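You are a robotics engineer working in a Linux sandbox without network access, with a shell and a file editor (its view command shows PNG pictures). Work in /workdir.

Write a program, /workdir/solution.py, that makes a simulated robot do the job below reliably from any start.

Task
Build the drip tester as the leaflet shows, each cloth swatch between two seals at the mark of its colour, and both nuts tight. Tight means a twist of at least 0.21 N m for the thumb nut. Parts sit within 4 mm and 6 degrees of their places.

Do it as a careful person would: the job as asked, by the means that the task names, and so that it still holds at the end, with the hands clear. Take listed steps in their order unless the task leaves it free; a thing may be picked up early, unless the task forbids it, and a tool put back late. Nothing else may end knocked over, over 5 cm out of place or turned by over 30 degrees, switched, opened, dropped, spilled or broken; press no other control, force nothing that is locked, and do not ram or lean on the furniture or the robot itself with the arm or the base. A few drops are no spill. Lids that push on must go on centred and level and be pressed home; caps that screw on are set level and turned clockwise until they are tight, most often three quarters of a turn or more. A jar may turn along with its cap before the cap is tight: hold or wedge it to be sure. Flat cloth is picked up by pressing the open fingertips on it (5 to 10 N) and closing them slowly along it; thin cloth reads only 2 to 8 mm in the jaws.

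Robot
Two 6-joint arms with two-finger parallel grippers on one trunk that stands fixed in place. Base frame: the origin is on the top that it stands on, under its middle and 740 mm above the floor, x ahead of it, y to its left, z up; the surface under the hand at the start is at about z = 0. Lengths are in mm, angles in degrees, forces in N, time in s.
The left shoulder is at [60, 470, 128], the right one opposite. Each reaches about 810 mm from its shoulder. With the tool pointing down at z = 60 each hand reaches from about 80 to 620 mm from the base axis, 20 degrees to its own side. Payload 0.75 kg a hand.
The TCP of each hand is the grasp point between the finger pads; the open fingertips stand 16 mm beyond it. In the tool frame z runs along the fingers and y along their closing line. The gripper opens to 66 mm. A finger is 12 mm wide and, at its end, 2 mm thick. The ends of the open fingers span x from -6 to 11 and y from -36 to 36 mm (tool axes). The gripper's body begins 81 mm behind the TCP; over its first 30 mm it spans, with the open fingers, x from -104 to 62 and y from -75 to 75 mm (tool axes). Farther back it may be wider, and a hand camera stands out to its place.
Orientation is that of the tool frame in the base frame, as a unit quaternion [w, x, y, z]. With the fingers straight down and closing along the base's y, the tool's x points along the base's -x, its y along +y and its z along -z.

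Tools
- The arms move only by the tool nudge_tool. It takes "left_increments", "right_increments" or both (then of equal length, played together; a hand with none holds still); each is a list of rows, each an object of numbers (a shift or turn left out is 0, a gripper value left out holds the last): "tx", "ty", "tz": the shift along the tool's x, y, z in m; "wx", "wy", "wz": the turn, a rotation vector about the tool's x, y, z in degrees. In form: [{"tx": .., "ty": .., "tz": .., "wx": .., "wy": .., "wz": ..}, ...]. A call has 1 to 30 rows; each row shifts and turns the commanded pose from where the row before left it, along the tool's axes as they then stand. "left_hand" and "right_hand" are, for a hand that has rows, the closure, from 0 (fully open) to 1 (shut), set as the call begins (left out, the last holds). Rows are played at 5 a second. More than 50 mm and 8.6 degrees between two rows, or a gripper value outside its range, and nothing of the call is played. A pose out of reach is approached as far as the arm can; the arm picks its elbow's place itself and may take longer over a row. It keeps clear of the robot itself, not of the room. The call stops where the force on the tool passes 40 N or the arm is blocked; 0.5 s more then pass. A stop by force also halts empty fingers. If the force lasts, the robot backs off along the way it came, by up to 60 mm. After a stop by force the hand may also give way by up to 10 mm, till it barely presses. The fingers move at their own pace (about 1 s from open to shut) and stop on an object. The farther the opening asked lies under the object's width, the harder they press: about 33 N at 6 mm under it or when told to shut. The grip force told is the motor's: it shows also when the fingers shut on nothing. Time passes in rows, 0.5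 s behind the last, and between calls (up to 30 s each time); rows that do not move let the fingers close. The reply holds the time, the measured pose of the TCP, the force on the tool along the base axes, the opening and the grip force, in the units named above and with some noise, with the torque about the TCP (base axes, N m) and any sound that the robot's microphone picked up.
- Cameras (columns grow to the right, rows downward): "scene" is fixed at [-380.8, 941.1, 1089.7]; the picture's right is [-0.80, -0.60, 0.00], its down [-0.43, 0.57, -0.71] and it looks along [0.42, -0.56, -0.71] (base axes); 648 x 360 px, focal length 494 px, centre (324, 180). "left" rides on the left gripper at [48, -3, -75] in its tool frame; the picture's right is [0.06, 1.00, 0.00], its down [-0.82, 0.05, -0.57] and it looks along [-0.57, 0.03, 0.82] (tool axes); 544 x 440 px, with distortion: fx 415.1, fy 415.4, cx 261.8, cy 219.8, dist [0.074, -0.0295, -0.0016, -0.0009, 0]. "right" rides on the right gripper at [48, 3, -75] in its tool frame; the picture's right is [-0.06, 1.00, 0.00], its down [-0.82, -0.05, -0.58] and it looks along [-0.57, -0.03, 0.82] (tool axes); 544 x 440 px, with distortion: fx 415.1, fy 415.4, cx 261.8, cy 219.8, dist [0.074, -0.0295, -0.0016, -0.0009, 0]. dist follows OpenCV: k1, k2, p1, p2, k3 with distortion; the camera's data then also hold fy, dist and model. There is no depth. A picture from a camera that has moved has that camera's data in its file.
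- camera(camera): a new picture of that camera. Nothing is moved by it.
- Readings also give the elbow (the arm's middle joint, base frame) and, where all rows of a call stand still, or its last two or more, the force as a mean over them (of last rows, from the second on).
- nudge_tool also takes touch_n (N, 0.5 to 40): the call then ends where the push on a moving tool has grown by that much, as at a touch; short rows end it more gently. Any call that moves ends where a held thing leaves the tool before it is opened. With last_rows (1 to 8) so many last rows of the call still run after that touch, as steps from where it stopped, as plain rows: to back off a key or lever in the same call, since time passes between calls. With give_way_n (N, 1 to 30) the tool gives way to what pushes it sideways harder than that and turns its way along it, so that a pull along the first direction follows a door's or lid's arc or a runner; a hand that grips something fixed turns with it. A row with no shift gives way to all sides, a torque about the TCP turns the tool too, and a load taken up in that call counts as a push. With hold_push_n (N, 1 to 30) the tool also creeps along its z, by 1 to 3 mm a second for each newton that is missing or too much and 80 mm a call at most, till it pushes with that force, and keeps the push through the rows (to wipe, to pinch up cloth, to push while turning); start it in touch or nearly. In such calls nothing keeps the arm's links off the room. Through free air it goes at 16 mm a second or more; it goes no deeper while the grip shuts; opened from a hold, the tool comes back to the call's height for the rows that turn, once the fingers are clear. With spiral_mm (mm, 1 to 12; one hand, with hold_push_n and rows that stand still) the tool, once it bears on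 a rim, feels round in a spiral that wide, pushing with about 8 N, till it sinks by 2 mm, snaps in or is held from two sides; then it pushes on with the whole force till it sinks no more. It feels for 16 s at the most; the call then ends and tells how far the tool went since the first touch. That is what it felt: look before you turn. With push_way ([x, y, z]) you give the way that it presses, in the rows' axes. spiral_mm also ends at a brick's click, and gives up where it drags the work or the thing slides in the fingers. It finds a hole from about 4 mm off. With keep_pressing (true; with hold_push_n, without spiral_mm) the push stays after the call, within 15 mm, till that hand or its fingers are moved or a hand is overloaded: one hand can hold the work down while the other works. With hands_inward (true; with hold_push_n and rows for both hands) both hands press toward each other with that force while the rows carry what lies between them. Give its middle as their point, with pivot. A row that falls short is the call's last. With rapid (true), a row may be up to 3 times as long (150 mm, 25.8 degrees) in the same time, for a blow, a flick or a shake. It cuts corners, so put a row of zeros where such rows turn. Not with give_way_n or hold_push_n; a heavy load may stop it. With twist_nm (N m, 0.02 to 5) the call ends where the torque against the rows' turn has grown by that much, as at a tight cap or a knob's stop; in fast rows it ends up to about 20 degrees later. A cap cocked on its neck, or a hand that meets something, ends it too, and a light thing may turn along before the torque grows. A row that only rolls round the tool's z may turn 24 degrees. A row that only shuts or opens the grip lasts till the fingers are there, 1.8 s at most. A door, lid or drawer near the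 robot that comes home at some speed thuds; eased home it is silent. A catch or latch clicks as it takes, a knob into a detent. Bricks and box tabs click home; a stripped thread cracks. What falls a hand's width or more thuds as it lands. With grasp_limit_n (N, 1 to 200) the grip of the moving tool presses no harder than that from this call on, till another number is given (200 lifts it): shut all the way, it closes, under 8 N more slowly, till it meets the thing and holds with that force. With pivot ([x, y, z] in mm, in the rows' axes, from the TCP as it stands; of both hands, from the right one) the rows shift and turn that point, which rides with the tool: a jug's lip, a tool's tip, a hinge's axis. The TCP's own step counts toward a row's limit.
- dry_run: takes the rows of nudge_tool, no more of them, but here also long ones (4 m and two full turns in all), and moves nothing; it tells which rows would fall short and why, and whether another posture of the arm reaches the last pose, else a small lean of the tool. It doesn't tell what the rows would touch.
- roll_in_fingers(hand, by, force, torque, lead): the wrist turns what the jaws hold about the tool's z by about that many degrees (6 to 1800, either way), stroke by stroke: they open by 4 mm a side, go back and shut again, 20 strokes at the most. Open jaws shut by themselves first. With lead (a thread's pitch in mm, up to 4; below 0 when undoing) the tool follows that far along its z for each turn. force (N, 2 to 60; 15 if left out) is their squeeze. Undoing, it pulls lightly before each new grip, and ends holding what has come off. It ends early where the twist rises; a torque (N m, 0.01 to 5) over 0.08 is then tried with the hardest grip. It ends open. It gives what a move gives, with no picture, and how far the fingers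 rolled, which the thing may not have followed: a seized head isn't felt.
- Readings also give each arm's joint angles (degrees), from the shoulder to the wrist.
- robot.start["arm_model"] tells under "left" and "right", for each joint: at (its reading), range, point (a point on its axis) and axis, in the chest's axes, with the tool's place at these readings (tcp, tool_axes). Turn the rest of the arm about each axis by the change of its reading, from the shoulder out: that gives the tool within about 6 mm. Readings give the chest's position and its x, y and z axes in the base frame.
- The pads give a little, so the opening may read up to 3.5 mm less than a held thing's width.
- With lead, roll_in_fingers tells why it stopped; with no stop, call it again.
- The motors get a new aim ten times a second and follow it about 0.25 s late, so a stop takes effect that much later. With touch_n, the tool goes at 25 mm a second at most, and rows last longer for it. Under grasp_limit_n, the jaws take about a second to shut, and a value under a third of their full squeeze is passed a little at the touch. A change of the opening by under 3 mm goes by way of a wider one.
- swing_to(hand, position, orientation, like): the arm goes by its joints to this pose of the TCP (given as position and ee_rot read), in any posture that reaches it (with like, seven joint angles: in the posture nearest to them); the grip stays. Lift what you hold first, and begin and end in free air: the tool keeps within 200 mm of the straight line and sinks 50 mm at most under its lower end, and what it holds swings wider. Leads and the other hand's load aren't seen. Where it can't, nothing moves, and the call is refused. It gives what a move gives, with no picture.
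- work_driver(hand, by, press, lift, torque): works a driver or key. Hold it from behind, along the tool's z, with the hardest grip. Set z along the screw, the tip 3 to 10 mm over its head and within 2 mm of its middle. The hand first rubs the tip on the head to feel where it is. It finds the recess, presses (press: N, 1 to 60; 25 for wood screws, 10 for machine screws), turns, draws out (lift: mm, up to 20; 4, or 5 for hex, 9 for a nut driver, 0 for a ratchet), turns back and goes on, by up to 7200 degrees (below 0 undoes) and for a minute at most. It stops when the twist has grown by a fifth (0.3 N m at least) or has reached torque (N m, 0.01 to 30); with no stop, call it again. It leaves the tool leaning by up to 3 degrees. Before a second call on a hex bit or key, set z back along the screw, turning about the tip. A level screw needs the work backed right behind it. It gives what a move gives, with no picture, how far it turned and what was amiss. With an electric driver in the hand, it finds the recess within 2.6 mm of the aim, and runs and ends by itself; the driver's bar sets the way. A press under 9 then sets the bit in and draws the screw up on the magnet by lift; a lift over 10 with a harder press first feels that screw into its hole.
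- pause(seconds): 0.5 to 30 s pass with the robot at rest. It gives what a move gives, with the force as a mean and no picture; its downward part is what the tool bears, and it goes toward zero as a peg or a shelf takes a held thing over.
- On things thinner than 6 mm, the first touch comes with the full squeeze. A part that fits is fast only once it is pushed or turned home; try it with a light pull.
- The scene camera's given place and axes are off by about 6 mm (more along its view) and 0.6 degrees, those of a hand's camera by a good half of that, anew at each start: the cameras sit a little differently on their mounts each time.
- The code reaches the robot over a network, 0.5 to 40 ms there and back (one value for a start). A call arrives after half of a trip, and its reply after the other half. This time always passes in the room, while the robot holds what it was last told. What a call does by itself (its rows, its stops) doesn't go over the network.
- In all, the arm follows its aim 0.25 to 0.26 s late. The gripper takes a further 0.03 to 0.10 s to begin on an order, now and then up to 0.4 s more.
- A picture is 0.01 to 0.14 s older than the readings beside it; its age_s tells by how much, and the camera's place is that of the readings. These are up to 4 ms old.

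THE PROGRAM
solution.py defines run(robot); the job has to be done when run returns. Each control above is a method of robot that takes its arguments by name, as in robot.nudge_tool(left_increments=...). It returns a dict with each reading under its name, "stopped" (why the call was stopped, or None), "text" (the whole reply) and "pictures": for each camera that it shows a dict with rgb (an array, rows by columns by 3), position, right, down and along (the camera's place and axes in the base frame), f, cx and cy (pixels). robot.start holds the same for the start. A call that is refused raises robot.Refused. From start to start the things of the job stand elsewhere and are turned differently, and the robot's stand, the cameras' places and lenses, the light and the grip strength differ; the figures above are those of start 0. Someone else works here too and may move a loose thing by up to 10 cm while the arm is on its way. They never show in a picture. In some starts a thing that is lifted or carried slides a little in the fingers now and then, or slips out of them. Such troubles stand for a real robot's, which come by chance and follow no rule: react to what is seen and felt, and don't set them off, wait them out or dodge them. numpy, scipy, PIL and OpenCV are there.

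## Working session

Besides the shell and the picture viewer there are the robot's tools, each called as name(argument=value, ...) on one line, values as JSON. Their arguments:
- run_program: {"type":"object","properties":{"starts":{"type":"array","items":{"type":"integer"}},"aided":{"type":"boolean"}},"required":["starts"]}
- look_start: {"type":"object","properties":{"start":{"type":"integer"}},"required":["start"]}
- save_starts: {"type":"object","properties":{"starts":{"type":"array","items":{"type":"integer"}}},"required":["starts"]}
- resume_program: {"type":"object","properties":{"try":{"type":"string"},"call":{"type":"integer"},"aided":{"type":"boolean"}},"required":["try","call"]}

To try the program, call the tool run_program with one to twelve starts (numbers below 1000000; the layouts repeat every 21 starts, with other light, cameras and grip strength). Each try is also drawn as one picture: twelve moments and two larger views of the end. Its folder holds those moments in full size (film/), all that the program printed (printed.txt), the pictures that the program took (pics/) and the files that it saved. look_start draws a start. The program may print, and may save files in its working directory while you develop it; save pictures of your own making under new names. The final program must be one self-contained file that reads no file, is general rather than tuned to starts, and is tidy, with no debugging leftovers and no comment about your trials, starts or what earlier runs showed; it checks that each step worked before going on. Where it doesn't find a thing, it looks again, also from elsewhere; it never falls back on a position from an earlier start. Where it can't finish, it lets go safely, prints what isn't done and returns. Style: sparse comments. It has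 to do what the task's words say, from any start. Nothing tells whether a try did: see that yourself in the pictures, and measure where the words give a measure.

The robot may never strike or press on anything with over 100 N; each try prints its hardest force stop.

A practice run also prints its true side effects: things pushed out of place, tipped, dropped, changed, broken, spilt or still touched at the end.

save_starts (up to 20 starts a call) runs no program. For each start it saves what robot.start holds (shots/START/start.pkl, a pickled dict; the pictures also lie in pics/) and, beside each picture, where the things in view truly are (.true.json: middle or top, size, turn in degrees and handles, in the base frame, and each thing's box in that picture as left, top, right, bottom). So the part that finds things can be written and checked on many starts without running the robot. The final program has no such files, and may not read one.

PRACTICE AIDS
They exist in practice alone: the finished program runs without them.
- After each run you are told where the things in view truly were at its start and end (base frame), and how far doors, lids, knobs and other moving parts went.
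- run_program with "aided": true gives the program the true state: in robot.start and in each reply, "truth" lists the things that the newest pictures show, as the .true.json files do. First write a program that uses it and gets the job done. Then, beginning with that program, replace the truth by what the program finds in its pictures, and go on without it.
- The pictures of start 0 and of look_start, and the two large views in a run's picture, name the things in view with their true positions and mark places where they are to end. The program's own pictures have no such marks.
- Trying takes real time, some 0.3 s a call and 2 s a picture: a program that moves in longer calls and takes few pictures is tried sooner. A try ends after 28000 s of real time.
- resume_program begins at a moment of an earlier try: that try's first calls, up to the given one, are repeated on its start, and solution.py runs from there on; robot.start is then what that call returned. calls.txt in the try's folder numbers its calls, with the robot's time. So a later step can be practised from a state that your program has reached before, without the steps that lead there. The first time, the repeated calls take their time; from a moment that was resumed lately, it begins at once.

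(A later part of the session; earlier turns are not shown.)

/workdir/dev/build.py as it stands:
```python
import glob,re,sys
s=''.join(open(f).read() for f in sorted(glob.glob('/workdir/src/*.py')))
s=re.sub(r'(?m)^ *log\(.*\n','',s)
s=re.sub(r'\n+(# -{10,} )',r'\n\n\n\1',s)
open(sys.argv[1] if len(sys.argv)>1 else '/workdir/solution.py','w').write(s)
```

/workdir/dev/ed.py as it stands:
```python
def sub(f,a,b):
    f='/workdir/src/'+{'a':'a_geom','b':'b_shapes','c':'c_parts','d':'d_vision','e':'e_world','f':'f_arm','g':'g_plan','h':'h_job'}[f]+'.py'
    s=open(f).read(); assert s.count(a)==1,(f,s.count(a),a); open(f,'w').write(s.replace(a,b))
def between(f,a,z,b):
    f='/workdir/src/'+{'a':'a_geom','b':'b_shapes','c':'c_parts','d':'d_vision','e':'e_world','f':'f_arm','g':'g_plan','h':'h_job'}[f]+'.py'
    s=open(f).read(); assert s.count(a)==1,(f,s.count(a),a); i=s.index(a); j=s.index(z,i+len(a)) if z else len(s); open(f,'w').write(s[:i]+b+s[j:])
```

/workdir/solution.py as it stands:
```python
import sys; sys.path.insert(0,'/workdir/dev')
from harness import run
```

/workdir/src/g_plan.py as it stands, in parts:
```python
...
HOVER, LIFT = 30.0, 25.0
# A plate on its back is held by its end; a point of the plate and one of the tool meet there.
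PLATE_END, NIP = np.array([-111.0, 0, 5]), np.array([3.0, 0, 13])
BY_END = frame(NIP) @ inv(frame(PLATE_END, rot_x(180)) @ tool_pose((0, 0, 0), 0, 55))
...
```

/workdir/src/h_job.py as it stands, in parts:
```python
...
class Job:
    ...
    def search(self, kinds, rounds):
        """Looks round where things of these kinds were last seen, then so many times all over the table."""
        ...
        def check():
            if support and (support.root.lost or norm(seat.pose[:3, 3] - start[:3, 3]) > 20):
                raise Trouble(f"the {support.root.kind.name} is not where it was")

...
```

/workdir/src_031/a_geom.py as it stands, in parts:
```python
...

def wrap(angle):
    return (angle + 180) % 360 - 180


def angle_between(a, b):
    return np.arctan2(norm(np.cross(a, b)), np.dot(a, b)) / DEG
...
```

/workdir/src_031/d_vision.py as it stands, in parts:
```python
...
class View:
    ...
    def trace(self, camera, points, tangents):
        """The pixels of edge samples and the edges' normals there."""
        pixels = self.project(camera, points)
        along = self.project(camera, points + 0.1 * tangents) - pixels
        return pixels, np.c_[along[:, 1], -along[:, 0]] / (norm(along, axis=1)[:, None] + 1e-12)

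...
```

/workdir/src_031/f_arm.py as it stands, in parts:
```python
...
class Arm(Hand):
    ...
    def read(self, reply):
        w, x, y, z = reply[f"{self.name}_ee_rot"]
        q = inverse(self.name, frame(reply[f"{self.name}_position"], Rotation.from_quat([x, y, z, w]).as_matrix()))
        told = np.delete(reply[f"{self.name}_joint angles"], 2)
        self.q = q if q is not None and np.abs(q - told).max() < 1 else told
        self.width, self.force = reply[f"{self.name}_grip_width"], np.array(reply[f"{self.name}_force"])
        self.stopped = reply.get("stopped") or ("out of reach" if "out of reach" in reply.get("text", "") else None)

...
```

```bash
cd /workdir; for s in 1 2 3; do echo == $s; grep -E "MOVE|DROP|TROUBLE|DEFEAT|END|FOUND|turn_over|CRASH" runs/032_start$s/trace.txt | cut -c1-135 | head -8; done; echo; grep -vE " look | examine" runs/032_start5/trace.txt | cut -c1-130 | head -150
```

```text
== 1
  47 DEFEAT no tumble
  62 END t=106 real=153
== 2
  46 DEFEAT no tumble
  57 END t=104 real=150
== 3
  46 TROUBLE the white plate slipped out of the fingers
  46 DEFEAT the white plate slipped out of the fingers
  60 TROUBLE the white plate slipped out of the fingers
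  63 END t=94 real=130

  40  pick
  41   l to [137.6 167.   78.6] miss [-0.6  0.3 -2.8 -0.1  0.1  0.1] F [ 0. -0.  1.]
  43   l to [137.2 163.2  57. ] miss [-0.2 -1.7  0.4 -0.2 -0.3 -0.2] F [ 0. -1.  1.]
  45   l to [137.1 162.1  51.1] miss [ 0.2 -0.9  0.5 -0.   0.1  0.1] F [0. 0. 1.]
  46   l to [136.3 156.5  18.7] miss [ 0.4 -0.3  1.3 -0.1  0.1 -0.1] F [ 1. -0.  1.]
  47   jaws 0 -> 55.2 
  48   l to [135.4 156.9  42.2] miss [-0.1 -2.6  2.7 -0.9  0.1 -0.1] F [-0. -0. -3.]
  56   l to [119.7 158.6 144.9] miss [-1.6  0.1  0.8 -0.4 -0.6 -0.1] F [ 0. -1. -1.]
  56 DROP white plate 0 0 [138. 157. 149.] tip 106
  57   jaws 65.9 -> 66.1 
  58   l to [ 77.3 156.5 130.5] miss [-2.1  0.3  1.8 -0.1 -0.6 -0.1] F [0. 1. 0.]
  58  review
  61   l to [113.1 256.3 220. ] miss [-1.8  0.5 -0.7  0.  -0.1 -0.4] F [ 0. -2. -1.]
  63   l to [179.4 247.1 220. ] miss [-1.1 -1.1  0.7 -0.5 -0.2 -0.2] F [-1.  2. -2.]
  66   l to [ 78.7 336.3 220. ] miss [ 2.1 -0.1  0.4  0.2 -0.1  0.1] F [ 0. -1. -1.]
  69   l to [ 84.3 181.  220. ] miss [-0.9  0.   2.7 -0.6 -0.2 -0.2] F [-0.  2. -3.]
  72   l to [105.3 288.  290. ] miss [-0.4 -0.1 -1.3  0.3  0.1 -0.2] F [ 0. -1. -0.]
  75   l to [145.3 359.2 220. ] miss [ 0.3  0.8 -0.2 -0.1 -0.1  0.3] F [ 0. -1. -1.]
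  76   FOUND base [(array([292.,   7.,   0.]), 'tip 0', '0.81', 0)]
  76   FOUND seal []
  76   FOUND seal []
  76   FOUND sleeve []
  78   l to [ 17.9 257.3 220. ] miss [-0.5 -1.3  0.2  0.1 -0.2 -0.2] F [-1. -2. -1.]
  81   l to [174.8 132.6 220. ] miss [-0.5 -0.9  1.5 -0.2 -0.   0.3] F [-1.  2. -2.]
  83   l to [113.1 256.3 220. ] miss [-1.3  0.8 -1.   0.3 -0.1 -0.6] F [ 1. -2. -1.]
  85   l to [179.4 247.1 220. ] miss [-1.  -0.   0.9 -0.2 -0.1  0.2] F [-1.  2. -3.]
  86   FOUND teal plate [(array([ 417., -149.,    0.]), 'tip 0', '0.77', 0)]
  87   l to [ 78.7 336.3 220. ] miss [ 0.4 -0.1  0.3  0.   0.1 -0.1] F [ 0. -1. -0.]
  89   l to [ 84.3 181.  220. ] miss [-1.7  1.5  1.2 -0.4  0.1  0.1] F [ 1.  1. -2.]
  91   l to [105.3 288.  290. ] miss [ 0.3 -0.2 -0.3  0.1 -0.1 -0.1] F [ 1. -1. -0.]
  93   l to [145.3 359.2 220. ] miss [ 0.6 -0.4 -0.  -0.   0.1  0. ] F [ 0. -1. -1.]
  94   FOUND base [(array([292.,   7.,   0.]), 'tip 0', '0.84', 0)]
  94   FOUND seal []
  94   FOUND sleeve []
  95   l to [ 17.9 257.3 220. ] miss [-1.   0.5  0.5 -0.6 -0.2 -0.2] F [ 0. -2. -1.]
  97   l to [174.8 132.6 220. ] miss [-1.6 -1.2 -2.3  0.4  0.1  0. ] F [-2.  3. -2.]
 100   l to [ 60.  335.3 290. ] miss [-0.  -0.9  0.2  0.  -0.  -0.1] F [-1. -1. -0.]
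 103   l to [172.1 310.7 290. ] miss [-1.   1.   0.1 -0.  -0.   0.4] F [ 2. -1. -1.]
 104   FOUND white plate [(array([461.,   4.,   0.]), 'tip 0', '0.73', 1)]
 104   FOUND teal plate [(array([ 417., -150.,    0.]), 'tip 0', '1.00', 0)]
 105   l to [323.  164.3 228.5] miss [ 2.9 -1.6 -0.  -0.4  0.1  0.5] F [-1.  2. -2.]
 108   l to [147.  103.7 290. ] miss [-1.   0.9  1.3  0.2 -0.2 -0.3] F [ 0.  2. -4.]
 109  park
 110   l to [360. 470. 260.] miss [-0.4 -1.2 -0.5  0.2  0.1  0.3] F [ 3.  1. -1.]
 111   r to [211.5 -95.2 220. ] miss [ 4.1 -0.8 -2.7 -0.1  0.1 -0.4] F [-1. -3. -1.]
 112   FOUND base [(array([293.,   8.,   0.]), 'tip 0', '0.93', 0)]
 112   FOUND seal []
 112   FOUND seal []
 112   FOUND seal []
 112   FOUND seal []
 113   r to [  60.  -222.4  290. ] miss [-0.1  1.  -1.   0.1  0.1  0.1] F [1. 1. 1.]
 115  park
 116   r to [ 360. -470.  260.] miss [ 1.6 -1.2  1.6 -0.1 -0.5 -0.4] F [-2.  0. -1.]
 117   l to [153.7 435.5 220. ] miss [ 1.2  0.5 -0.5 -0.   0.1 -0.2] F [ 0. -1. -0.]
 118   FOUND funnel [(array([472., 228.,  -2.]), 'tip 1', '0.76', 1)]
 118   FOUND cup []
 118   FOUND sleeve [(array([549.,  10.,  10.]), 'tip 90', '0.79', 1)]
 119   l to [356.3 259.5 220. ] miss [-0.6  1.8 -1.4  0.3  0.2 -0.1] F [-2.  1. -2.]
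 120   FOUND white plate [(array([ 633., -223.,    0.]), 'tip 0', '0.94', 1)]
 120   FOUND cup []
 120  park
 121   l to [360. 470. 260.] miss [ 0.7  1.   2.1 -0.1 -0.4  0.7] F [ 3. -1. -0.]
 122   r to [ 438.  -306.6  228.5] miss [ 0.9 -1.  -0.1  0.1 -0.2 -0. ] F [-2. -1. -1.]
 124   r to [375.4 -79.8 220. ] miss [ 3.1 -1.3 -4.  -0.4  0.4 -0.2] F [-3. -3. -2.]
 125   FOUND wooden block [(array([418., 357.,   0.]), 'tip 0', '0.85', 0)]
 125   FOUND funnel [(array([469., 230.,   0.]), 'tip 1', '0.73', 2)]
 125   FOUND cup [(array([ 550., -117.,   20.]), 'tip 90', '0.95', 1)]
 127   r to [  60.  -302.7  220. ] miss [-0.1 -2.1 -0.1  0.1  0.1  0.1] F [1. 1. 1.]
 129   r to [ 190.9 -284.   220. ] miss [-1.   0.2  0.9  0.2 -0.1 -0.1] F [0. 3. 2.]
 130  park
 131   r to [ 360. -470.  260.] miss [ 0.5 -0.   2.  -0.1 -0.3  0.2] F [-2.  0. -1.]
 132   l to [339.  418.6 220. ] miss [-1.2 -0.4  0.4  0.1 -0.3 -0.1] F [2. 0. 0.]
 133   FOUND white plate [(array([599., 387.,   0.]), 'tip 0', '0.68', 1)]
 133   FOUND sleeve [(array([393., 258.,  10.]), 'tip 90', '0.70', 1)]
 134   l to [501.2 402.2 228.5] miss [-0.4 -0.1 -2.  -0.   0.1  0.1] F [-3.  0. -2.]
 137   l to [ 60.  580.7 220. ] miss [-0.4  0.5  1.1 -0.4 -0.1 -0.1] F [-0.  1. -2.]
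 140   l to [165.3 542.  220. ] miss [ 0.1 -0.4 -0.4 -0.1  0.3 -0.3] F [1. 1. 1.]
 141   FOUND white plate [(array([221., 541.,  34.]), 'tip 180', '0.53', 1)]
 143   l to [101.2 488.1 298.5] miss [-0.7  0.2  0.1 -0.1 -0.2  0.2] F [0. 0. 2.]
 144   FOUND funnel [(array([347., 506.,   2.]), 'tip 1', '0.86', 1)]
 145   l to [331.4  -8.5 220. ] miss [ 0.9 -0.2 -3.5  0.2  0.1  0.1] F [-2.  3. -1.]
 147   l to [500.8 464.5 290. ] miss [ 0.1 -3.2  5.3 -0.2 -0.5 -0.4] F [ 4. -0.  2.]
 148   FOUND funnel [(array([468., 227.,   1.]), 'tip 1', '0.91', 3)]
 148   FOUND sleeve [(array([376., 203.,  10.]), 'tip 90', '0.48', 2)]
 148   FOUND cup [(array([392., 238.,   0.]), 'tip 0', '1.00', 1)]
 149   l to [451.4 141.5 220. ] miss [-1.4  0.6 -1.8  0.4  0.6  0.4] F [-0.  0.  1.]
 151   l to [342.9 566.8 220. ] miss [-0.8 -0.2 -4.  -0.   0.1  0.3] F [2. 1. 0.]
 153   l to [401.6 427.3 220. ] miss [-0.1 -2.3  0.3 -0.1 -0.1 -0.3] F [ 3. -0.  1.]
 155   l to [ 60.  222.4 290. ] miss [-1.1 -0.3  0.3 -0.1 -0.1 -0.1] F [ 1. -2.  2.]
 157  park
 158   l to [360. 470. 260.] miss [ 1.5 -0.5  2.3 -0.4 -0.6  0.3] F [-1. -0. -1.]
 159   r to [ 153.7 -435.5  220. ] miss [-0.4  0.4 -1.   0.   0.7  0.3] F [1. 1. 0.]
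 161   r to [ 527.5 -244.6  220. ] miss [ 2.7  1.4 -1.3 -0.2  0.  -0.1] F [-2. -1. -2.]
 163   r to [ 339.  -418.6  220. ] miss [-2.5 -0.6  0.5  0.3 -0.2 -0. ] F [2. 1. 1.]
 164  park
 165   r to [ 360. -470.  260.] miss [-1.3 -0.8  2.2  0.  -0.3  0.1] F [-1.  0. -2.]
 166   l to [520.  576.8 220. ] miss [ 0.4 -1.7  0.4 -0.1  0.  -0.1] F [-4. -1. -2.]
 167  park
 168   l to [360. 470. 260.] miss [ 0.8 -0.7 -1.2  0.1  0.3 -0.3] F [2. 1. 1.]
 169   r to [ 518.1 -412.7  220. ] miss [ 2.3 -0.5 -1.5 -0.4  0.1  0.2] F [-3. -1. -1.]
 172   r to [  60.  -580.7  220. ] miss [ 0.4  1.  -1.1  0.3 -0.1 -0. ] F [-0. -2.  0.]
 175   r to [ 165.3 -542.   220. ] miss [ 0.7 -0.1  1.4  0.1 -0.   0.2] F [ 1. -1.  2.]
 177   r to [ 342.9 -566.8  220. ] miss [-2.3  2.8  1.7  0.  -0.   0.1] F [-2.  0. -1.]
 179   r to [ 520.  -576.8  220. ] miss [ 0.2  0.3 -1.9 -0.   0.6 -0.1] F [-3.  1. -2.]
 182   r to [201.5  31.4 220. ] miss [ 0.9 -4.  -3.1 -0.4  0.3 -0.1] F [-2. -3. -1.]
 185   r to [170.8 -79.2 290. ] miss [-0.4  1.2  0.2  0.4 -0.2 -0.2] F [1. 3. 2.]
 186   FOUND cup [(array([367., 196.,  35.]), 'tip 73', '0.93', 2)]
 187   r to [  60.  -220.1  220. ] miss [ 0.1  1.6  0.7  0.  -0.1  0.3] F [0. 1. 1.]
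 189   r to [ 167.5 -204.1  220. ] miss [-0.7 -0.1  0.9  0.2 -0.1 -0.1] F [-1. -1. -1.]
 190   FOUND cup [(array([393., 241.,   0.]), 'tip 0', '1.00', 3)]
 191  park
 192   r to [ 360. -470.  260.] miss [-1.2 -0.6 -0.  -0.1 -0.2 -0. ] F [-2.  1. -1.]
 193   l to [ 60.  419.3 220. ] miss [ 0.9  0.9 -1.5  0.5 -0.   0.3] F [-1. -1.  1.]
 196   l to [231.9 406.7 220. ] miss [-1.   0.3  2.  -0.1 -0.4  0.3] F [1. 0. 0.]
 198   l to [329.7 278.4 290. ] miss [-0.1  0.   1.5 -0.  -0.2 -0.2] F [-2.  0. -1.]
 200   l to [375.5  79.8 220. ] miss [ 1.6 -0.2 -3.6  0.3  0.4 -0. ] F [-2.  3. -2.]
 202  park
 203   l to [360. 470. 260.] miss [-0.6 -0.4 -0.1  0.1  0.2  0.3] F [ 2. -1.  1.]
 204   r to [  60.  -335.3  290. ] miss [0.3 1.4 0.5 0.  0.  0.1] F [-0.  1.  2.]
 207   r to [ 172.1 -310.7  290. ] miss [ 0.4  0.5 -0.3 -0.  -0.3  0.2] F [0. 2. 1.]
 208  park
 209   r to [ 360. -470.  260.] miss [0.3 1.9 0.8 0.1 0.2 0.1] F [-2. -0. -2.]
 210   l to [306.9 424.5 290. ] miss [-1.  -0.9 -1.9 -0.2 -0.1 -0.1] F [ 1. -0.  0.]
 211   FOUND funnel [(array([348., 508.,   1.]), 'tip 3', '0.97', 2)]
 213   l to [ -6.  521.4 220. ] miss [ 0.1 -0.4  0.2 -0.2 -0.1  0. ] F [-1. -1.  1.]
 216   l to [234.1 589.1 220. ] miss [-0.4 -0.6  1.7  0.4  0.   0. ] F [0. 2. 1.]
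 217   FOUND white plate [(array([225., 536.,  45.]), 'tip 13', '0.49', 2)]
 217   FOUND sleeve [(array([244., 485.,   0.]), 'tip 0', '0.97', 1)]
 219   l to [171.8 431.2 320.5] miss [ 1.4 -0.5  1.5  0.1  0.3 -0. ] F [ 1. -1.  1.]
 220   FOUND white plate [(array([226., 536.,  45.]), 'tip 24', '0.93', 3)]
 220   FOUND funnel [(array([346., 504.,   3.]), 'tip 0', '0.82', 3)]
 220   FOUND sleeve [(array([244., 486.,   0.]), 'tip 0', '0.97', 2)]
 232 MOVE t=406 real=611 white plate [227. 538.  45.] tip 23 left cost 3.3 tilt 10 turn 0  -> table [136.25 156.71   0.  ]
 232  pick
 233   l to [252.3 539.4 120.4] miss [-2.9 -0.2  0.2  0.2 -0.1 -0.3] F [1. 0. 0.]
 235   l to [246.4 539.7  99.3] miss [ 0.1  0.6  1.3  0.3 -0.   0.3] F [-1.  0.  1.]
 237   l to [244.7 539.8  93.6] miss [-1.4  0.4  0.4  0.4  0.   0.2] F [-0.  0.  2.]
 238   l to [234.8 540.9  62.3] miss [ 0.5 -0.6  0.6  0.1 -0.2  0.1] F [ 0. -0.  0.]
 239   jaws 0 -> 55.8 
 240   l to [233.9 542.5  85.7] miss [-0.9  0.8  1.2  0.1  0.2 -0.1] F [ 0. -0. -3.]
 240  place
 242   l to [136.1 156.   43. ] miss [-0.5 -0.5  1.2 -0.2  0.1  0. ] F [-1.  0. -0.]
 244   l to [136.7 154.4  29. ] miss [-0.4  0.8 -1.1 -0.   0.1  0.4] F [-1.  2. -2.]
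 246   l to [136.8 154.3  22. ] miss [ 0.2  0.1 -0.2 -0.1  0.2  0.2] F [-1. -1.  0.]
 246   homed [ 0.18  0.05 -0.23 -0.12  0.17  0.23]
 247   l to [136.8 154.3  15. ] miss [ 0.1 -0.5 -4.4  0.1  0.2 -0.2] F [-2.  5. 18.]
 247   rise [-0.45 -0.14  1.39] -3
 247  release
 249   jaws 62 -> 61.7 
 250   l to [140.8 163.2  81.8] miss [-0.5 -0.2 -0.9  0.   0.2  0.1] F [-0.  1. -2.]
```

View /workdir/runs/032_start5/film.png

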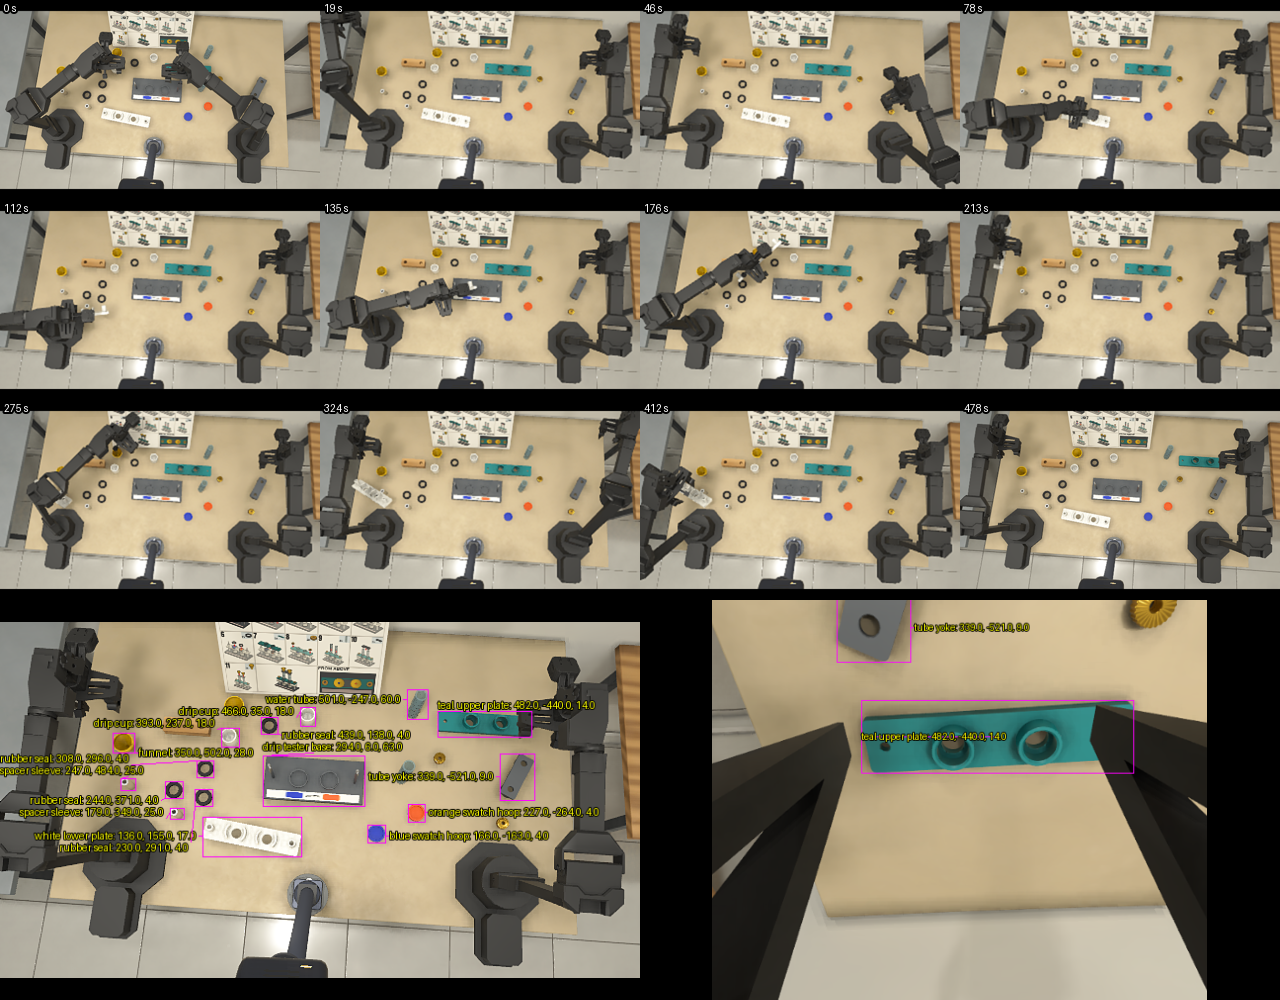

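```bash
cd /workdir/dev; echo '{"limit":330,"troubles":4,"resume":"/workdir/runs/031_start133/ck/0130.pkl","stop":"seal"}' > cfg.json; sed -n 128,133p ../runs/031_start133/calls.txt | cut -c1-120
```

```text
128 196.6 s nudge_tool
129 198.1 s nudge_tool
130 199.0 s nudge_tool
131 199.8 s swing_to
132 202.4 s nudge_tool
133 202.4 s camera
```

resume_program(try="031_start133", call=130)

```text
start 133: the program ran to its end; ended at 427 s after 142 calls; force stops 0; side effects: dt lower is still touched; picture: runs/033_start133/film.png
truly, at the start (base frame, mm): drip tester base middle [256.0, 151.0, 63.0], turned -89.0 degrees; white lower plate middle [380.0, 298.0, 17.0], turned -85.0 degrees; teal upper plate middle [368.0, 0.0, 14.0], turned -90.0 degrees; tube yoke middle [334.0, -204.0, 9.0], turned -59.0 degrees; drip cup middle [175.0, 363.0, 18.0], turned -46.0 degrees; spacer sleeve middle [408.0, 614.0, 25.0], turned 14.0 degrees; rubber seal middle [264.0, 339.0, 4.0], turned -111.0 degrees; blue swatch hoop middle [474.0, -148.0, 4.0], turned 108.0 degrees; water tube middle [436.0, -86.0, 60.0], turned -15.0 degrees; funnel middle [438.0, 546.0, 17.0], turned 107.0 degrees; spacer sleeve middle [486.0, 428.0, 25.0], turned -163.0 degrees; rubber seal middle [282.0, 412.0, 4.0], turned -93.0 degrees; rubber seal middle [293.0, 586.0, 4.0], turned 103.0 degrees; orange swatch hoop middle [143.0, 176.0, 4.0], turned 79.0 degrees; water tube middle [162.0, -276.0, 60.0], turned 71.0 degrees; funnel middle [245.0, 660.0, 28.0], turned 142.0 degrees
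truly, at the end (base frame, mm): drip tester base middle [256.0, 151.0, 63.0], turned -89.0 degrees; white lower plate middle [256.0, 151.0, 152.0], turned 91.0 degrees; teal upper plate middle [370.0, 0.0, 14.0], turned -91.0 degrees; tube yoke middle [334.0, -204.0, 9.0], turned -59.0 degrees; drip cup middle [256.0, 110.0, 32.0], turned -61.0 degrees; rubber seal middle [240.0, 522.0, 4.0], turned -90.0 degrees; blue swatch hoop middle [474.0, -148.0, 4.0], turned 108.0 degrees; water tube middle [436.0, -86.0, 60.0], turned -15.0 degrees; funnel middle [438.0, 546.0, 17.0], turned 107.0 degrees; drip cup middle [255.0, 192.0, 32.0], turned -78.0 degrees; rubber seal middle [282.0, 412.0, 4.0], turned -93.0 degrees; rubber seal middle [293.0, 586.0, 4.0], turned 103.0 degrees; orange swatch hoop middle [143.0, 176.0, 4.0], turned 79.0 degrees; water tube middle [162.0, -276.0, 60.0], turned 71.0 degrees; funnel middle [245.0, 660.0, 28.0], turned 142.0 degrees; thumb nut middle [149.0, 23.0, 8.0], turned -60.0 degrees
real 331 troubles 0 drops 0 open ['white plate', 'seal']
```

```bash
cd /workdir; grep -vE " examine" runs/033_start133/trace.txt | cut -c1-130 | head -130
```

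```text
 130  review
 132   l to [202.9 239.5 220. ] miss [-0.4  0.2 -2.4  0.3  0.2  0.4] F [ 1. -2.  1.]
 133   FOUND white plate [(array([325., 187.,  55.]), 'tip 170', '0.76', 1)]
 133   look base:0.89 cup:1.00 cup:1.00 slee:1.00 slee:1.00  B [259.  150.6]
 134   l to [263.2 254.7 239.2] miss [-1.4 -1.6  0.5 -0.2  0.1 -0.4] F [-2.  1. -1.]
 135   FOUND white plate [(array([327., 178.,  49.]), 'tip 160', '0.80', 2)]
 135   look base:0.99 cup:1.00 cup:1.00 slee:1.00  B [258.  150.8]
 136   l to [246.3 271.8 306.4] miss [ 1.7 -1.1  0.3  0.   0.2  0. ] F [-0.  1. -1.]
 137   FOUND white plate [(array([334., 177.,  37.]), 'tip 159', '0.88', 3)]
 137   look base:0.99 cup:1.00 cup:1.00 oran:0.38 slee:1.00  B [258.3 151. ]
 138   l to [200.3 272.1 227.2] miss [ 0.2  0.4 -0.9  0.2  0.1  0.3] F [2. 0. 1.]
 139   look base:0.98 cup:1.00 cup:1.00 slee:1.00 slee:1.00  B [258.8 150.9]
 140   l to [211.1 197.7 227.2] miss [ 1.1  2.4  0.1  0.  -0.1  0.1] F [ 0.  1. -1.]
 141   look base:0.97 cup:1.00 cup:0.96 oran:0.11 slee:1.00  B [258.8 150.9]
 141  turn_over
 151  pick
 152   l to [314.1 146.6  83.5] miss [ 1.4 -1.   1.2 -0.1 -0.2  0.3] F [ 0. -0.  1.]
 153   look base:0.95 yoke:0.53 whit:0.74 slee:0.87  B [258.8 150.9]
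 154   l to [321.2 141.7  62.9] miss [-1.5  2.4 -2.7  0.3  0.2  0.2] F [-1.  2.  0.]
 155   look base:1.00 yoke:0.27 whit:0.80  B [258.8 150.8]
 156   l to [323.1 140.4  57.4] miss [ 0.4 -0.7  0.  -0.2 -0.1  0.2] F [-1.  1.  0.]
 157   l to [329.3 136.6  40.5] miss [ 0.3  0.5 -2.9  0.1 -0.1  0.1] F [-2.  2.  2.]
 158   l to [329.3 136.6  40.5] miss [-0.6  0.9 -3.1  0.5  0.1 -0.2] F [-2. -1.  7.]
 159   l to [329.3 136.6  40.5] miss [-0.6  0.9 -3.1  0.5  0.1 -0.2] F [-1.  3. 10.]
 160   jaws 0 -> 55.8 
 161   l to [329.  135.   66.9] miss [ 1.5 -4.2  8.2 -1.  -0.8 -0.3] F [ 1. -0. -4.]
 161  place
 163   l to [ 44.5 259.6  65.8] miss [-0.6 -1.1  3.3 -0.4 -0.1  0.3] F [ 0. -1. -0.]
 164   look whit:1.00 held [ -5.6    0.11  -3.1   -0.05 -11.91  -0.47] B [258.8 150.8]
 165   l to [ 47.6 261.4  48.6] miss [ 0.4  1.3 -0.3  0.  -0.   0. ] F [-0.  2.  2.]
 166   look whit:1.00 held [ -6.58   0.13  -2.57  -0.48 -12.82  -0.31] B [258.8 150.8]
 167   l to [ 48.3 261.8  42.3] miss [-0.1  2.9 -1.8  0.8 -0.  -0.3] F [ 0. -1.  1.]
 168   l to [ 48.3 261.8  42.3] miss [-0.6  1.2  0.4  0.3  0.   0.1] F [ 0. -1.  1.]
 168   homed [-0.64  1.21  0.45  0.32  0.05  0.09]
 169   l to [ 48.3 261.8  35.3] miss [-0.5  1.  -6.2  0.3  0.2  0.1] F [ 2.  8. 32.]
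 169   rise [-0.06  1.16 -3.22] -3
 169  release
 171   jaws 62 -> 61.3 
 172   l to [ 47.2 259.6  84.5] miss [ 0.3 -0.5 -1.3  0.6  0.1  0.2] F [ 0. -0. -1.]
 173   FOUND white plate [(array([ 13., 239.,  34.]), 'tip 180', '0.69', 1)]
 173   look whit:0.69  B [258.8 150.8]
 173   SEATED [ -79.1    2.2    0.    -0.     0.  -179.9] 0.6875
 175   l to [ 32.4 335.2 228.5] miss [-0.  -0.  -0.2  0.7 -0.1 -0.3] F [ 0. -0.  1.]
 176   FOUND white plate [(array([ 82., 285.,  47.]), 'tip 173', '0.65', 1)]
 176   look base:0.98  B [259.  150.6]
 178   l to [ 71.8 380.  235.3] miss [-0.7  0.7 -1.4  0.2  0.3 -0.4] F [-0. -0.  2.]
 179   FOUND white plate [(array([ 86., 282.,  34.]), 'tip 180', '0.69', 2)]
 179   look base:0.91 cup:1.00 cup:1.00 slee:1.00  B [258.9 150.6]
 181   l to [ 67.9 412.4 298.5] miss [-0.8 -0.8 -0.   0.1  0.  -0.2] F [ 1. -0.  0.]
 182   FOUND white plate [(array([ 87., 282.,  34.]), 'tip 180', '0.83', 3)]
 182   look base:0.82 cup:1.00 cup:1.00 slee:1.00  B [259.  150.5]
 182  turn_over
 188  pick
 189   l to [-49.1 199.9  65.6] miss [1.3 0.6 1.4 0.2 0.1 0.3] F [ 0. -0.  1.]
 190   look base:0.42  B [258.9 150.7]
 191   l to [-34.  209.8  53. ] miss [ 0.6 -0.1  1.5  0.2  0.4  0.3] F [-1. -2. -1.]
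 192   look base:0.85  B [259.  150.2]
 193   l to [-29.8 212.9  49.5] miss [ 0.8  0.1  0.6  0.   0.1 -0.1] F [-2. -2.  0.]
 194   l to [-16.7 220.5  38.9] miss [-1.   1.  -0.7  0.4 -0.1 -0.1] F [-1. -1. -0.]
 195   jaws 0 -> 55.6 
 196   l to [-15.  219.8  64.4] miss [ 1.2  0.9  2.8  0.1 -0.1  0. ] F [ 0.  0. -3.]
 197   l to [ -7.9 223.8  98.6] miss [ 0.9 -0.4 -0.6  0.1 -0.1  0. ] F [-2. -2. -0.]
 198   l to [ 14.2 236.6 151.7] miss [ 0.4 -0.3  0.   0.2 -0.1  0.2] F [-2. -1.  0.]
 199   l to [ 48.6 256.6 194.3] miss [ 0.2 -0.4  0.5  0.3  0.1  0.1] F [ 0. -2. -0.]
 200   l to [ 93.  282.3 223.8] miss [ 0.2 -1.  -0.   0.4  0.2  0.1] F [-1. -1. -1.]
 201   l to [ 93.  282.3 248.8] miss [ 0.1 -1.5  4.6 -0.6 -0.1 -0.1] F [ 0.  1. -3.]
 203   l to [568.3 534.3 244.2] miss [ 0.6 -0.  -0.8  0.7  0.2 -0.3] F [ 2.  0. -1.]
 204   l to [568.3 534.3 219.2] miss [ -0.3  -1.4 -11.6  -0.7   1.1   0.2] F [2. 1. 8.]
 205   l to [550.6 503.6 200.8] miss [  0.9 -13.2 -25.1  -1.5   3.3  -1.1] F [ 3.  4. 11.]
 206   l to [534.9 476.5 176.4] miss [ 0.6 -1.3 -0.9  0.1  0.1 -0.1] F [0. 1. 2.]
 207   l to [519.5 449.9 140.2] miss [ 1.2 -1.5  0.6  0.4  0.2 -0.6] F [1. 1. 1.]
 208   l to [507.7 429.5  94.5] miss [ 1.1 -0.5  1.   0.2 -0.1 -0.3] F [0. 0. 0.]
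 209   l to [502.5 420.4  56.1] miss [ 1.8  0.8  0.9  0.1 -0.1 -0.1] F [1. 0. 1.]
 210   l to [500.9 417.6  22.2] miss [ -2.1  -1.2 -14.4  -0.7   1.1   0.6] F [-8.  0. 21.]
 211   jaws 65.9 -> 66.1 
 212   l to [492.  402.2  68.9] miss [ 2.9  0.1  1.8 -0.1 -0.3 -0.1] F [ 0. -1. -2.]
 212  review
 213   l to [457.8 509.8 220. ] miss [ 1.   1.6 -0.7  0.1  0.1 -0. ] F [-0.  0. -1.]
 214   FOUND white plate [(array([460., 315.,   0.]), 'tip 0', '0.68', 1)]
 214   FOUND funnel [(array([418., 546.,   4.]), 'tip 68', '1.00', 1)]
 214   look   B [259.  150.2]
 215   l to [367.7 350.9 228.5] miss [ 1.4 -0.6  0.9 -0.1  0.4 -0.1] F [ 2. -1.  0.]
 216   FOUND white plate [(array([450., 326.,  34.]), 'tip 180', '0.83', 2)]
 216   look   B [259.  150.2]
 217   l to [326.6 371.8 298.5] miss [ 1.1  1.3  0.8  0.  -0.1  0.2] F [-0. -1. -1.]
 218   FOUND white plate [(array([450., 326.,  34.]), 'tip 180', '1.00', 3)]
 218   FOUND funnel [(array([418., 546.,   4.]), 'tip 69', '0.85', 2)]
 218   look base:1.00  B [259.2 150.2]
 219   l to [201.3 271.1 227.2] miss [-2.   2.  -3.6  0.2  0.1 -0.3] F [ 1. -0.  0.]
 220   look base:0.98 cup:1.00 cup:1.00 slee:1.00 slee:1.00  B [259.2 150.2]
 221   l to [211.4 197.  227.2] miss [-0.9  0.3 -0.9 -0.   0.3 -0.2] F [-0.  2. -2.]
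 222   look base:0.97 cup:1.00 cup:0.90 slee:1.00  B [259.2 150.2]
 222  turn_over
 222  pick
 223   l to [530.7 462.1  65.6] miss [ 0.4 -2.  -1.4 -0.3  0.2 -0.1] F [-5. -1.  1.]
 224   look teal:0.48 leaf:0.33  B [259.2 150.2]
 225   l to [521.3 446.7  53. ] miss [ 0.2 -0.5  4.  -0.4 -0.3  0.2] F [ 5.  1. -2.]
 226   look whit:0.45 teal:0.50  B [259.2 150.2]
 227   l to [518.8 442.6  49.5] miss [-0.6 -0.3  0.1 -0.1 -0.1  0.1] F [ 4.  1. -1.]
 228   l to [511.  429.5  38.9] miss [ 0.4 -0.9  0.1 -0.  -0.   0.3] F [ 4.  0. -1.]
 229   jaws 0 -> 55.5 
 230   l to [510.1 429.9  63.8] miss [ 0.  -0.9  2.2 -0.7 -0.  -0. ] F [ 0.  0. -4.]
 231   l to [506.2 421.2  98.6] miss [ 1.2  0.5  0.8 -0.1 -0.3  0.1] F [ 3.  1. -0.]
 232   l to [493.  399.3 151.7] miss [ 0.9 -0.5  2.4 -0.  -0.4 -0.2] F [ 2. -1. -2.]
 233   l to [472.6 365.2 194.3] miss [ 1.2 -1.1  1.9 -0.2 -0.5 -0.3] F [ 3. -0. -1.]
 234   l to [446.2 321.2 223.8] miss [ 1.  -1.  -0.5  0.  -0.2 -0.2] F [ 0. -0. -3.]
 235   l to [446.2 321.2 248.8] miss [-0.5 -0.4  2.6 -0.2 -0.5  0.1] F [-2.  1. -3.]
 236   l to [568.3 534.3 244.2] miss [ 2.7 -0.6  4.6  0.8 -0.4 -0.4] F [ 3. -1. -2.]
 237   l to [568.3 534.3 219.2] miss [-1.3  0.9 -0.6  0.   0.1 -0. ] F [-1. -1.  4.]
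 238   l to [550.6 503.6 200.8] miss [-0.2  0.2 -4.2  0.1  0.1 -0.1] F [ 3. -1. -0.]
 239   l to [534.9 476.5 176.4] miss [-0.6  1.4 -5.   0.4  0.9 -0.1] F [ 1. -1.  1.]
 240   l to [519.5 449.9 140.2] miss [-1.4  2.   0.5  0.1  0.2 -0.3] F [ 0. -1.  1.]
 241   l to [507.7 429.5  94.5] miss [-0.7  1.4  1.1 -0.2 -0.1  0.3] F [1. 1. 2.]
 242   l to [502.5 420.4  56.1] miss [-1.   2.5  1.3 -0.  -0.2  0.1] F [ 0. -1.  2.]
 243   l to [500.9 417.6  22.2] miss [-0.1  2.5  2.1 -0.  -0.2  0.2] F [ 1. -1.  0.]
 244   jaws 65.9 -> 66.2 
 245   l to [492.  402.2  68.9] miss [-2.6  1.1 -3.8  0.2  0.2 -0.3] F [-0.  0. -2.]
 245  review
 246   l to [457.8 509.8 220. ] miss [ 0.3  2.  -0.3  0.1  0.2  0.3] F [-0. -1. -2.]
 247   FOUND white plate [(array([563., 520.,   0.]), 'tip 0', '1.00', 1)]
 247   look   B [259.2 150.2]
 248   l to [432.2 506.8 298.5] miss [ 1.2  0.7 -1.4 -0.1  0.6 -0.2] F [-0. -0. -1.]
 249   FOUND white plate [(array([563., 520.,  -0.]), 'tip 0', '1.00', 2)]
 249   FOUND funnel [(array([418., 547.,   3.]), 'tip 68', '0.93', 3)]
 249   look   B [259.2 150.2]
 250   l to [352.4 499.  228.5] miss [-1.8  0.4 -0.4  0.1  0.2  0.2] F [1. 0. 1.]
 251   FOUND white plate [(array([563., 520.,  -0.]), 'tip 0', '1.00', 3)]
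 251   look   B [259.2 150.3]
 252   l to [201.2 271.2 227.2] miss [-2.1 -0.7  3.6 -0.8 -0.3 -0.2] F [-1.  1. -1.]
 253   look base:1.00 cup:1.00 cup:1.00 slee:1.00 slee:1.00  B [259.1 150.2]
```

View /workdir/runs/033_start133/film.png

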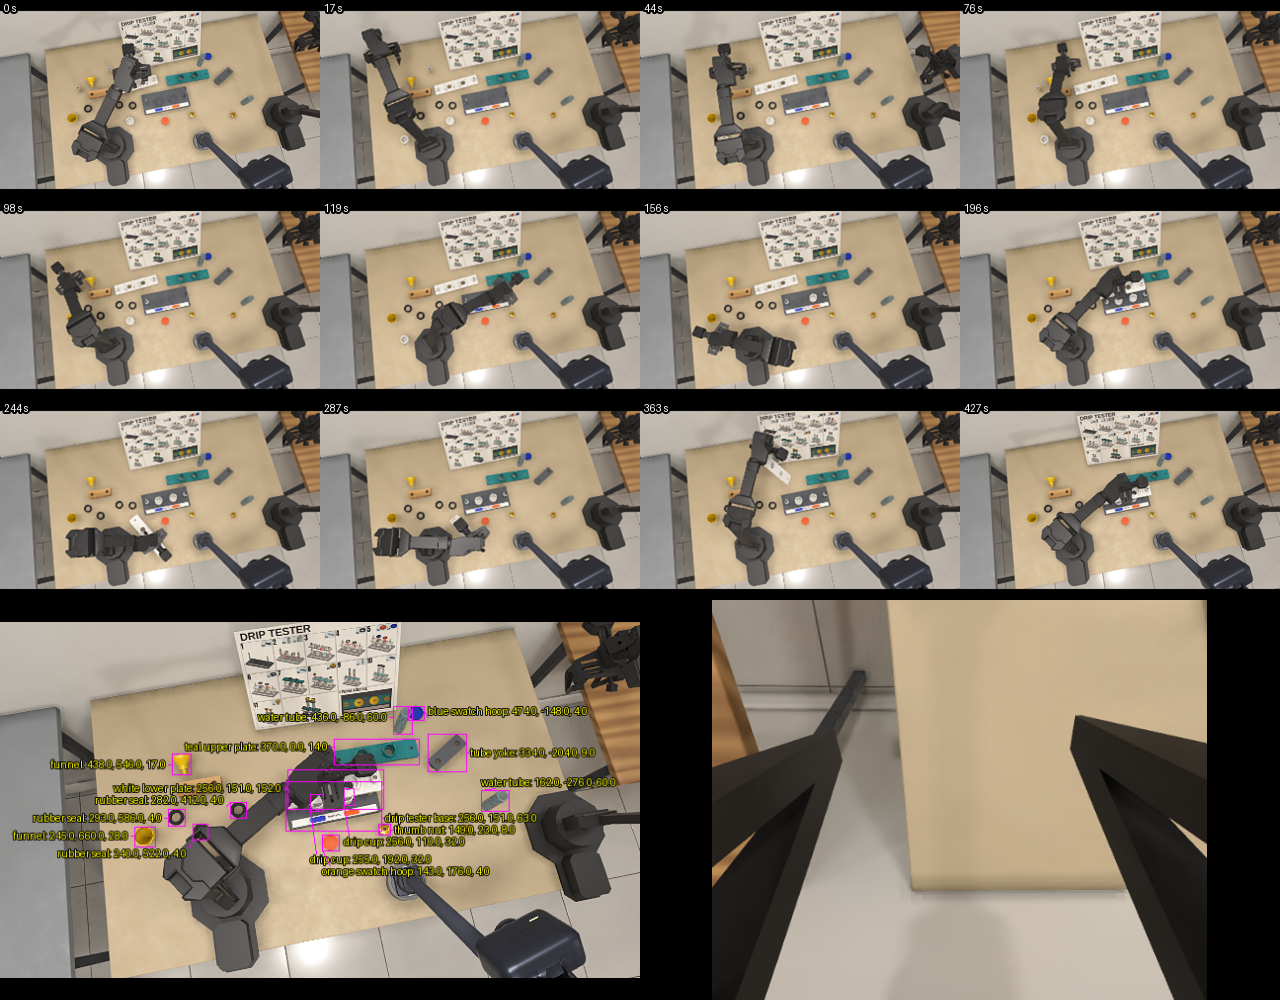

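```bash
cd /workdir; export OMP_NUM_THREADS=1 OPENBLAS_NUM_THREADS=1; python - <<'E'
import glob,re,numpy as np
out=[]
for f in glob.glob('runs/0[23][0-9]_start*/trace.txt'):
    last=None
    for l in open(f):
        m=re.search(r' to \[.*?\] miss \[(.*?)\]',l)
        if m: last=np.array(m[1].split(),float)
        if '  tight ' in l and last is not None: out.append((round(float(np.linalg.norm(last[:3])),1),l.split()[2],f[5:17]))
out.sort(reverse=True); print(len(out),out[:8])
E
cp -r src src_034; python dev/build.py; cp solution.py sol_034.py; python -m pyflakes solution.py 2>&1 | head; wc -l solution.py; grep -n "log(\|open(" solution.py | head; cd dev; timeout 60 python p1.py 8_0 8_11 | cut -c1-330
```

```text
94 [(2.5, 'True', '026_start118'), (2.0, 'True', '020_start69/'), (2.0, 'False', '024_start113'), (1.9, 'True', '026_start117'), (1.8, 'True', '024_start102'), (1.7, 'True', '026_start119'), (1.7, 'True', '024_start111'), (1.6, 'True', '024_start107')]
python3.13: No module named pyflakes
2429 solution.py
494:# For each material, the least and the most of log(red/green), log(blue/green) and log(brightness),
522:    red, green, blue = np.moveaxis(np.log(colours * (200 / table).astype(np.float32) + 10), -1, 0)
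523:    return red - green, blue - green, (red + green + blue) / 3 - np.float32(np.log(210))
8_0 7s slee:l10/1 slee:r10/1 cup:l10/0 cup:l10/1 whit:l10/0 seal:l10/1 seal:l10/1 oran:r10/1 blue:r30/6 seal:l10/0 >>funn:l35/5 seal:l10/0 teal:r20/3 nut:r0/0 >nut:r10/0 nut:l0/0 tube:r20/3 tube:l20/5 yoke:r30/4 funn:l20/0 funn:l20/0
8_11 7s slee:l10/1 slee:l30/5 cup:l10/0 cup:l10/1 whit:l10/0 seal:l10/1 seal:l10/1 blue:r10/0 oran:r10/1 seal:l10/1 >>funn:l10/0 seal:l10/1 teal:r10/0 nut:r0/0 >nut:r0/1 nut:l0/0 tube:r10/1 tube:r20/3 yoke:r20/1 funn:l20/0 funn:r30/1
```

```bash
cd /workdir/dev; python - <<'E'
from ed import *
sub('g','''# A plate on its back is held by its end; a point of the plate and one of the tool meet there.
''','''# A plate on its back is gripped aslant by one end, with the tool's point NIP at the plate's point PLATE_END.
''')
E
cd ..; rm -rf src_034; cp -r src src_034; python dev/build.py; cp solution.py sol_034.py; head -32 solution.py; grep -n "#" solution.py | grep -v "^.*# ---" | cut -c1-150; python - <<'E'
import ast,re,collections
s=open('/workdir/solution.py').read(); t=ast.parse(s); words=collections.Counter(re.findall(r'\w+',s))
names={n.name for n in ast.walk(t) if isinstance(n,(ast.FunctionDef,ast.ClassDef))}|{x.id for n in t.body if isinstance(n,ast.Assign) for tt in n.targets for x in ast.walk(tt) if isinstance(x,ast.Name)}
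print('unused',[n for n in names if words[n]<2]); print(max(map(len,s.splitlines())))
E
python -c "import solution; print(solution.run)"
```

```text
"""Builds the drip tester with two arms, guided by the hand cameras.

Lengths are in mm and angles in degrees; poses are 4x4 matrices in the base frame.
"""
import collections
import contextlib
import copy
import functools
import itertools
import types

import cv2
import numpy as np
from numpy.linalg import inv, norm
from scipy.linalg import block_diag
from scipy.spatial import ConvexHull
from scipy.spatial.transform import Rotation


# ---------------------------------------------------------------- geometry

DEG = np.pi / 180
UP = np.array([0.0, 0.0, 1.0])


def rot_x(angle):
    c, s = np.cos(angle * DEG), np.sin(angle * DEG)
    return np.array([[1, 0, 0], [0, c, -s], [0, s, c]])


def rot_y(angle):
    c, s = np.cos(angle * DEG), np.sin(angle * DEG)
476:# One end of these has edges that the other lacks; so large a share of them must show for it to be that end.
494:# For each material, the least and the most of log(red/green), log(blue/green) and log(brightness),
495:# with the table's colour as the unit.
497:    [[-0.03, -0.08, -1.2], [0.04, 0.04, 0.4]],  # TABLE
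498:    [[-0.14, 0.08, -0.5], [-0.04, 0.26, 0.8]],  # WHITE
499:    [[-0.20, -0.03, -4.0], [0.04, 0.30, -0.88]],  # BLACK
500:    [[-0.15, 0.17, -1.0], [-0.08, 0.27, -0.22]],  # GREY
501:    [[-3.00, 0.00, -2.5], [-0.34, 0.40, 0.3]],  # TEAL
502:    [[0.38, -2.00, -2.0], [2.00, 0.10, 0.5]],  # ORANGE
503:    [[-1.00, 0.60, -2.0], [0.20, 3.00, 0.3]],  # BLUE
504:    [[0.00, -4.00, -2.2], [0.40, -0.45, 0.4]],  # YELLOW
505:    [[-0.08, -4.00, -2.5], [0.50, -0.25, 0.6]],  # BRASS
506:    [[-0.40, 0.08, -1.1], [-0.15, 0.36, 0.3]],  # GLASS
507:    [[0.11, -0.45, -1.2], [0.35, -0.08, 0.3]],  # WOOD
508:    [[-0.16, 0.08, -0.8], [-0.04, 0.30, 0.8]],  # STEEL
509:    [[-0.16, -0.08, -1.5], [0.06, 0.28, 0.8]],  # MIRROR
510:    [[-0.25, -0.20, -4.0], [0.20, 0.35, -0.35]],  # BORE
511:    [[-9.00, -9.00, -9.0], [9.00, 9.00, 9.0]],  # VAGUE
512:    [[-9.00, -9.00, -9.0], [9.00, 9.00, 9.0]],  # BACKDROP
1301:MISHAPS = (Trouble, ValueError, RuntimeError)  # the last two come from fits and hulls that degenerate
1490:# A plate on its back is gripped aslant by one end, with the tool's point NIP at the plate's point PLATE_END.
1793:DRAG = [1, 1, 0, 0, 0, 0.4]  # how far a stroke on a nut may shift and turn the base
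1882:    # Moving and looking
1983:    # Handling
2220:    # Choosing
unused ['run', 'wrap']
136
<function run at 0x7f7a93a9b740>
```

```bash
cd /workdir/dev; python - <<'E'
from ed import *
sub('a','''def wrap(angle):
    return (angle + 180) % 360 - 180


''','')
E
cd ..; rm -rf src_034; cp -r src src_034; python dev/build.py; cp solution.py sol_034.py; grep -c "wrap" solution.py; python -c "import solution; print(solution.run)"
```

```text
0
<function run at 0x7f2ee252b6a0>
```

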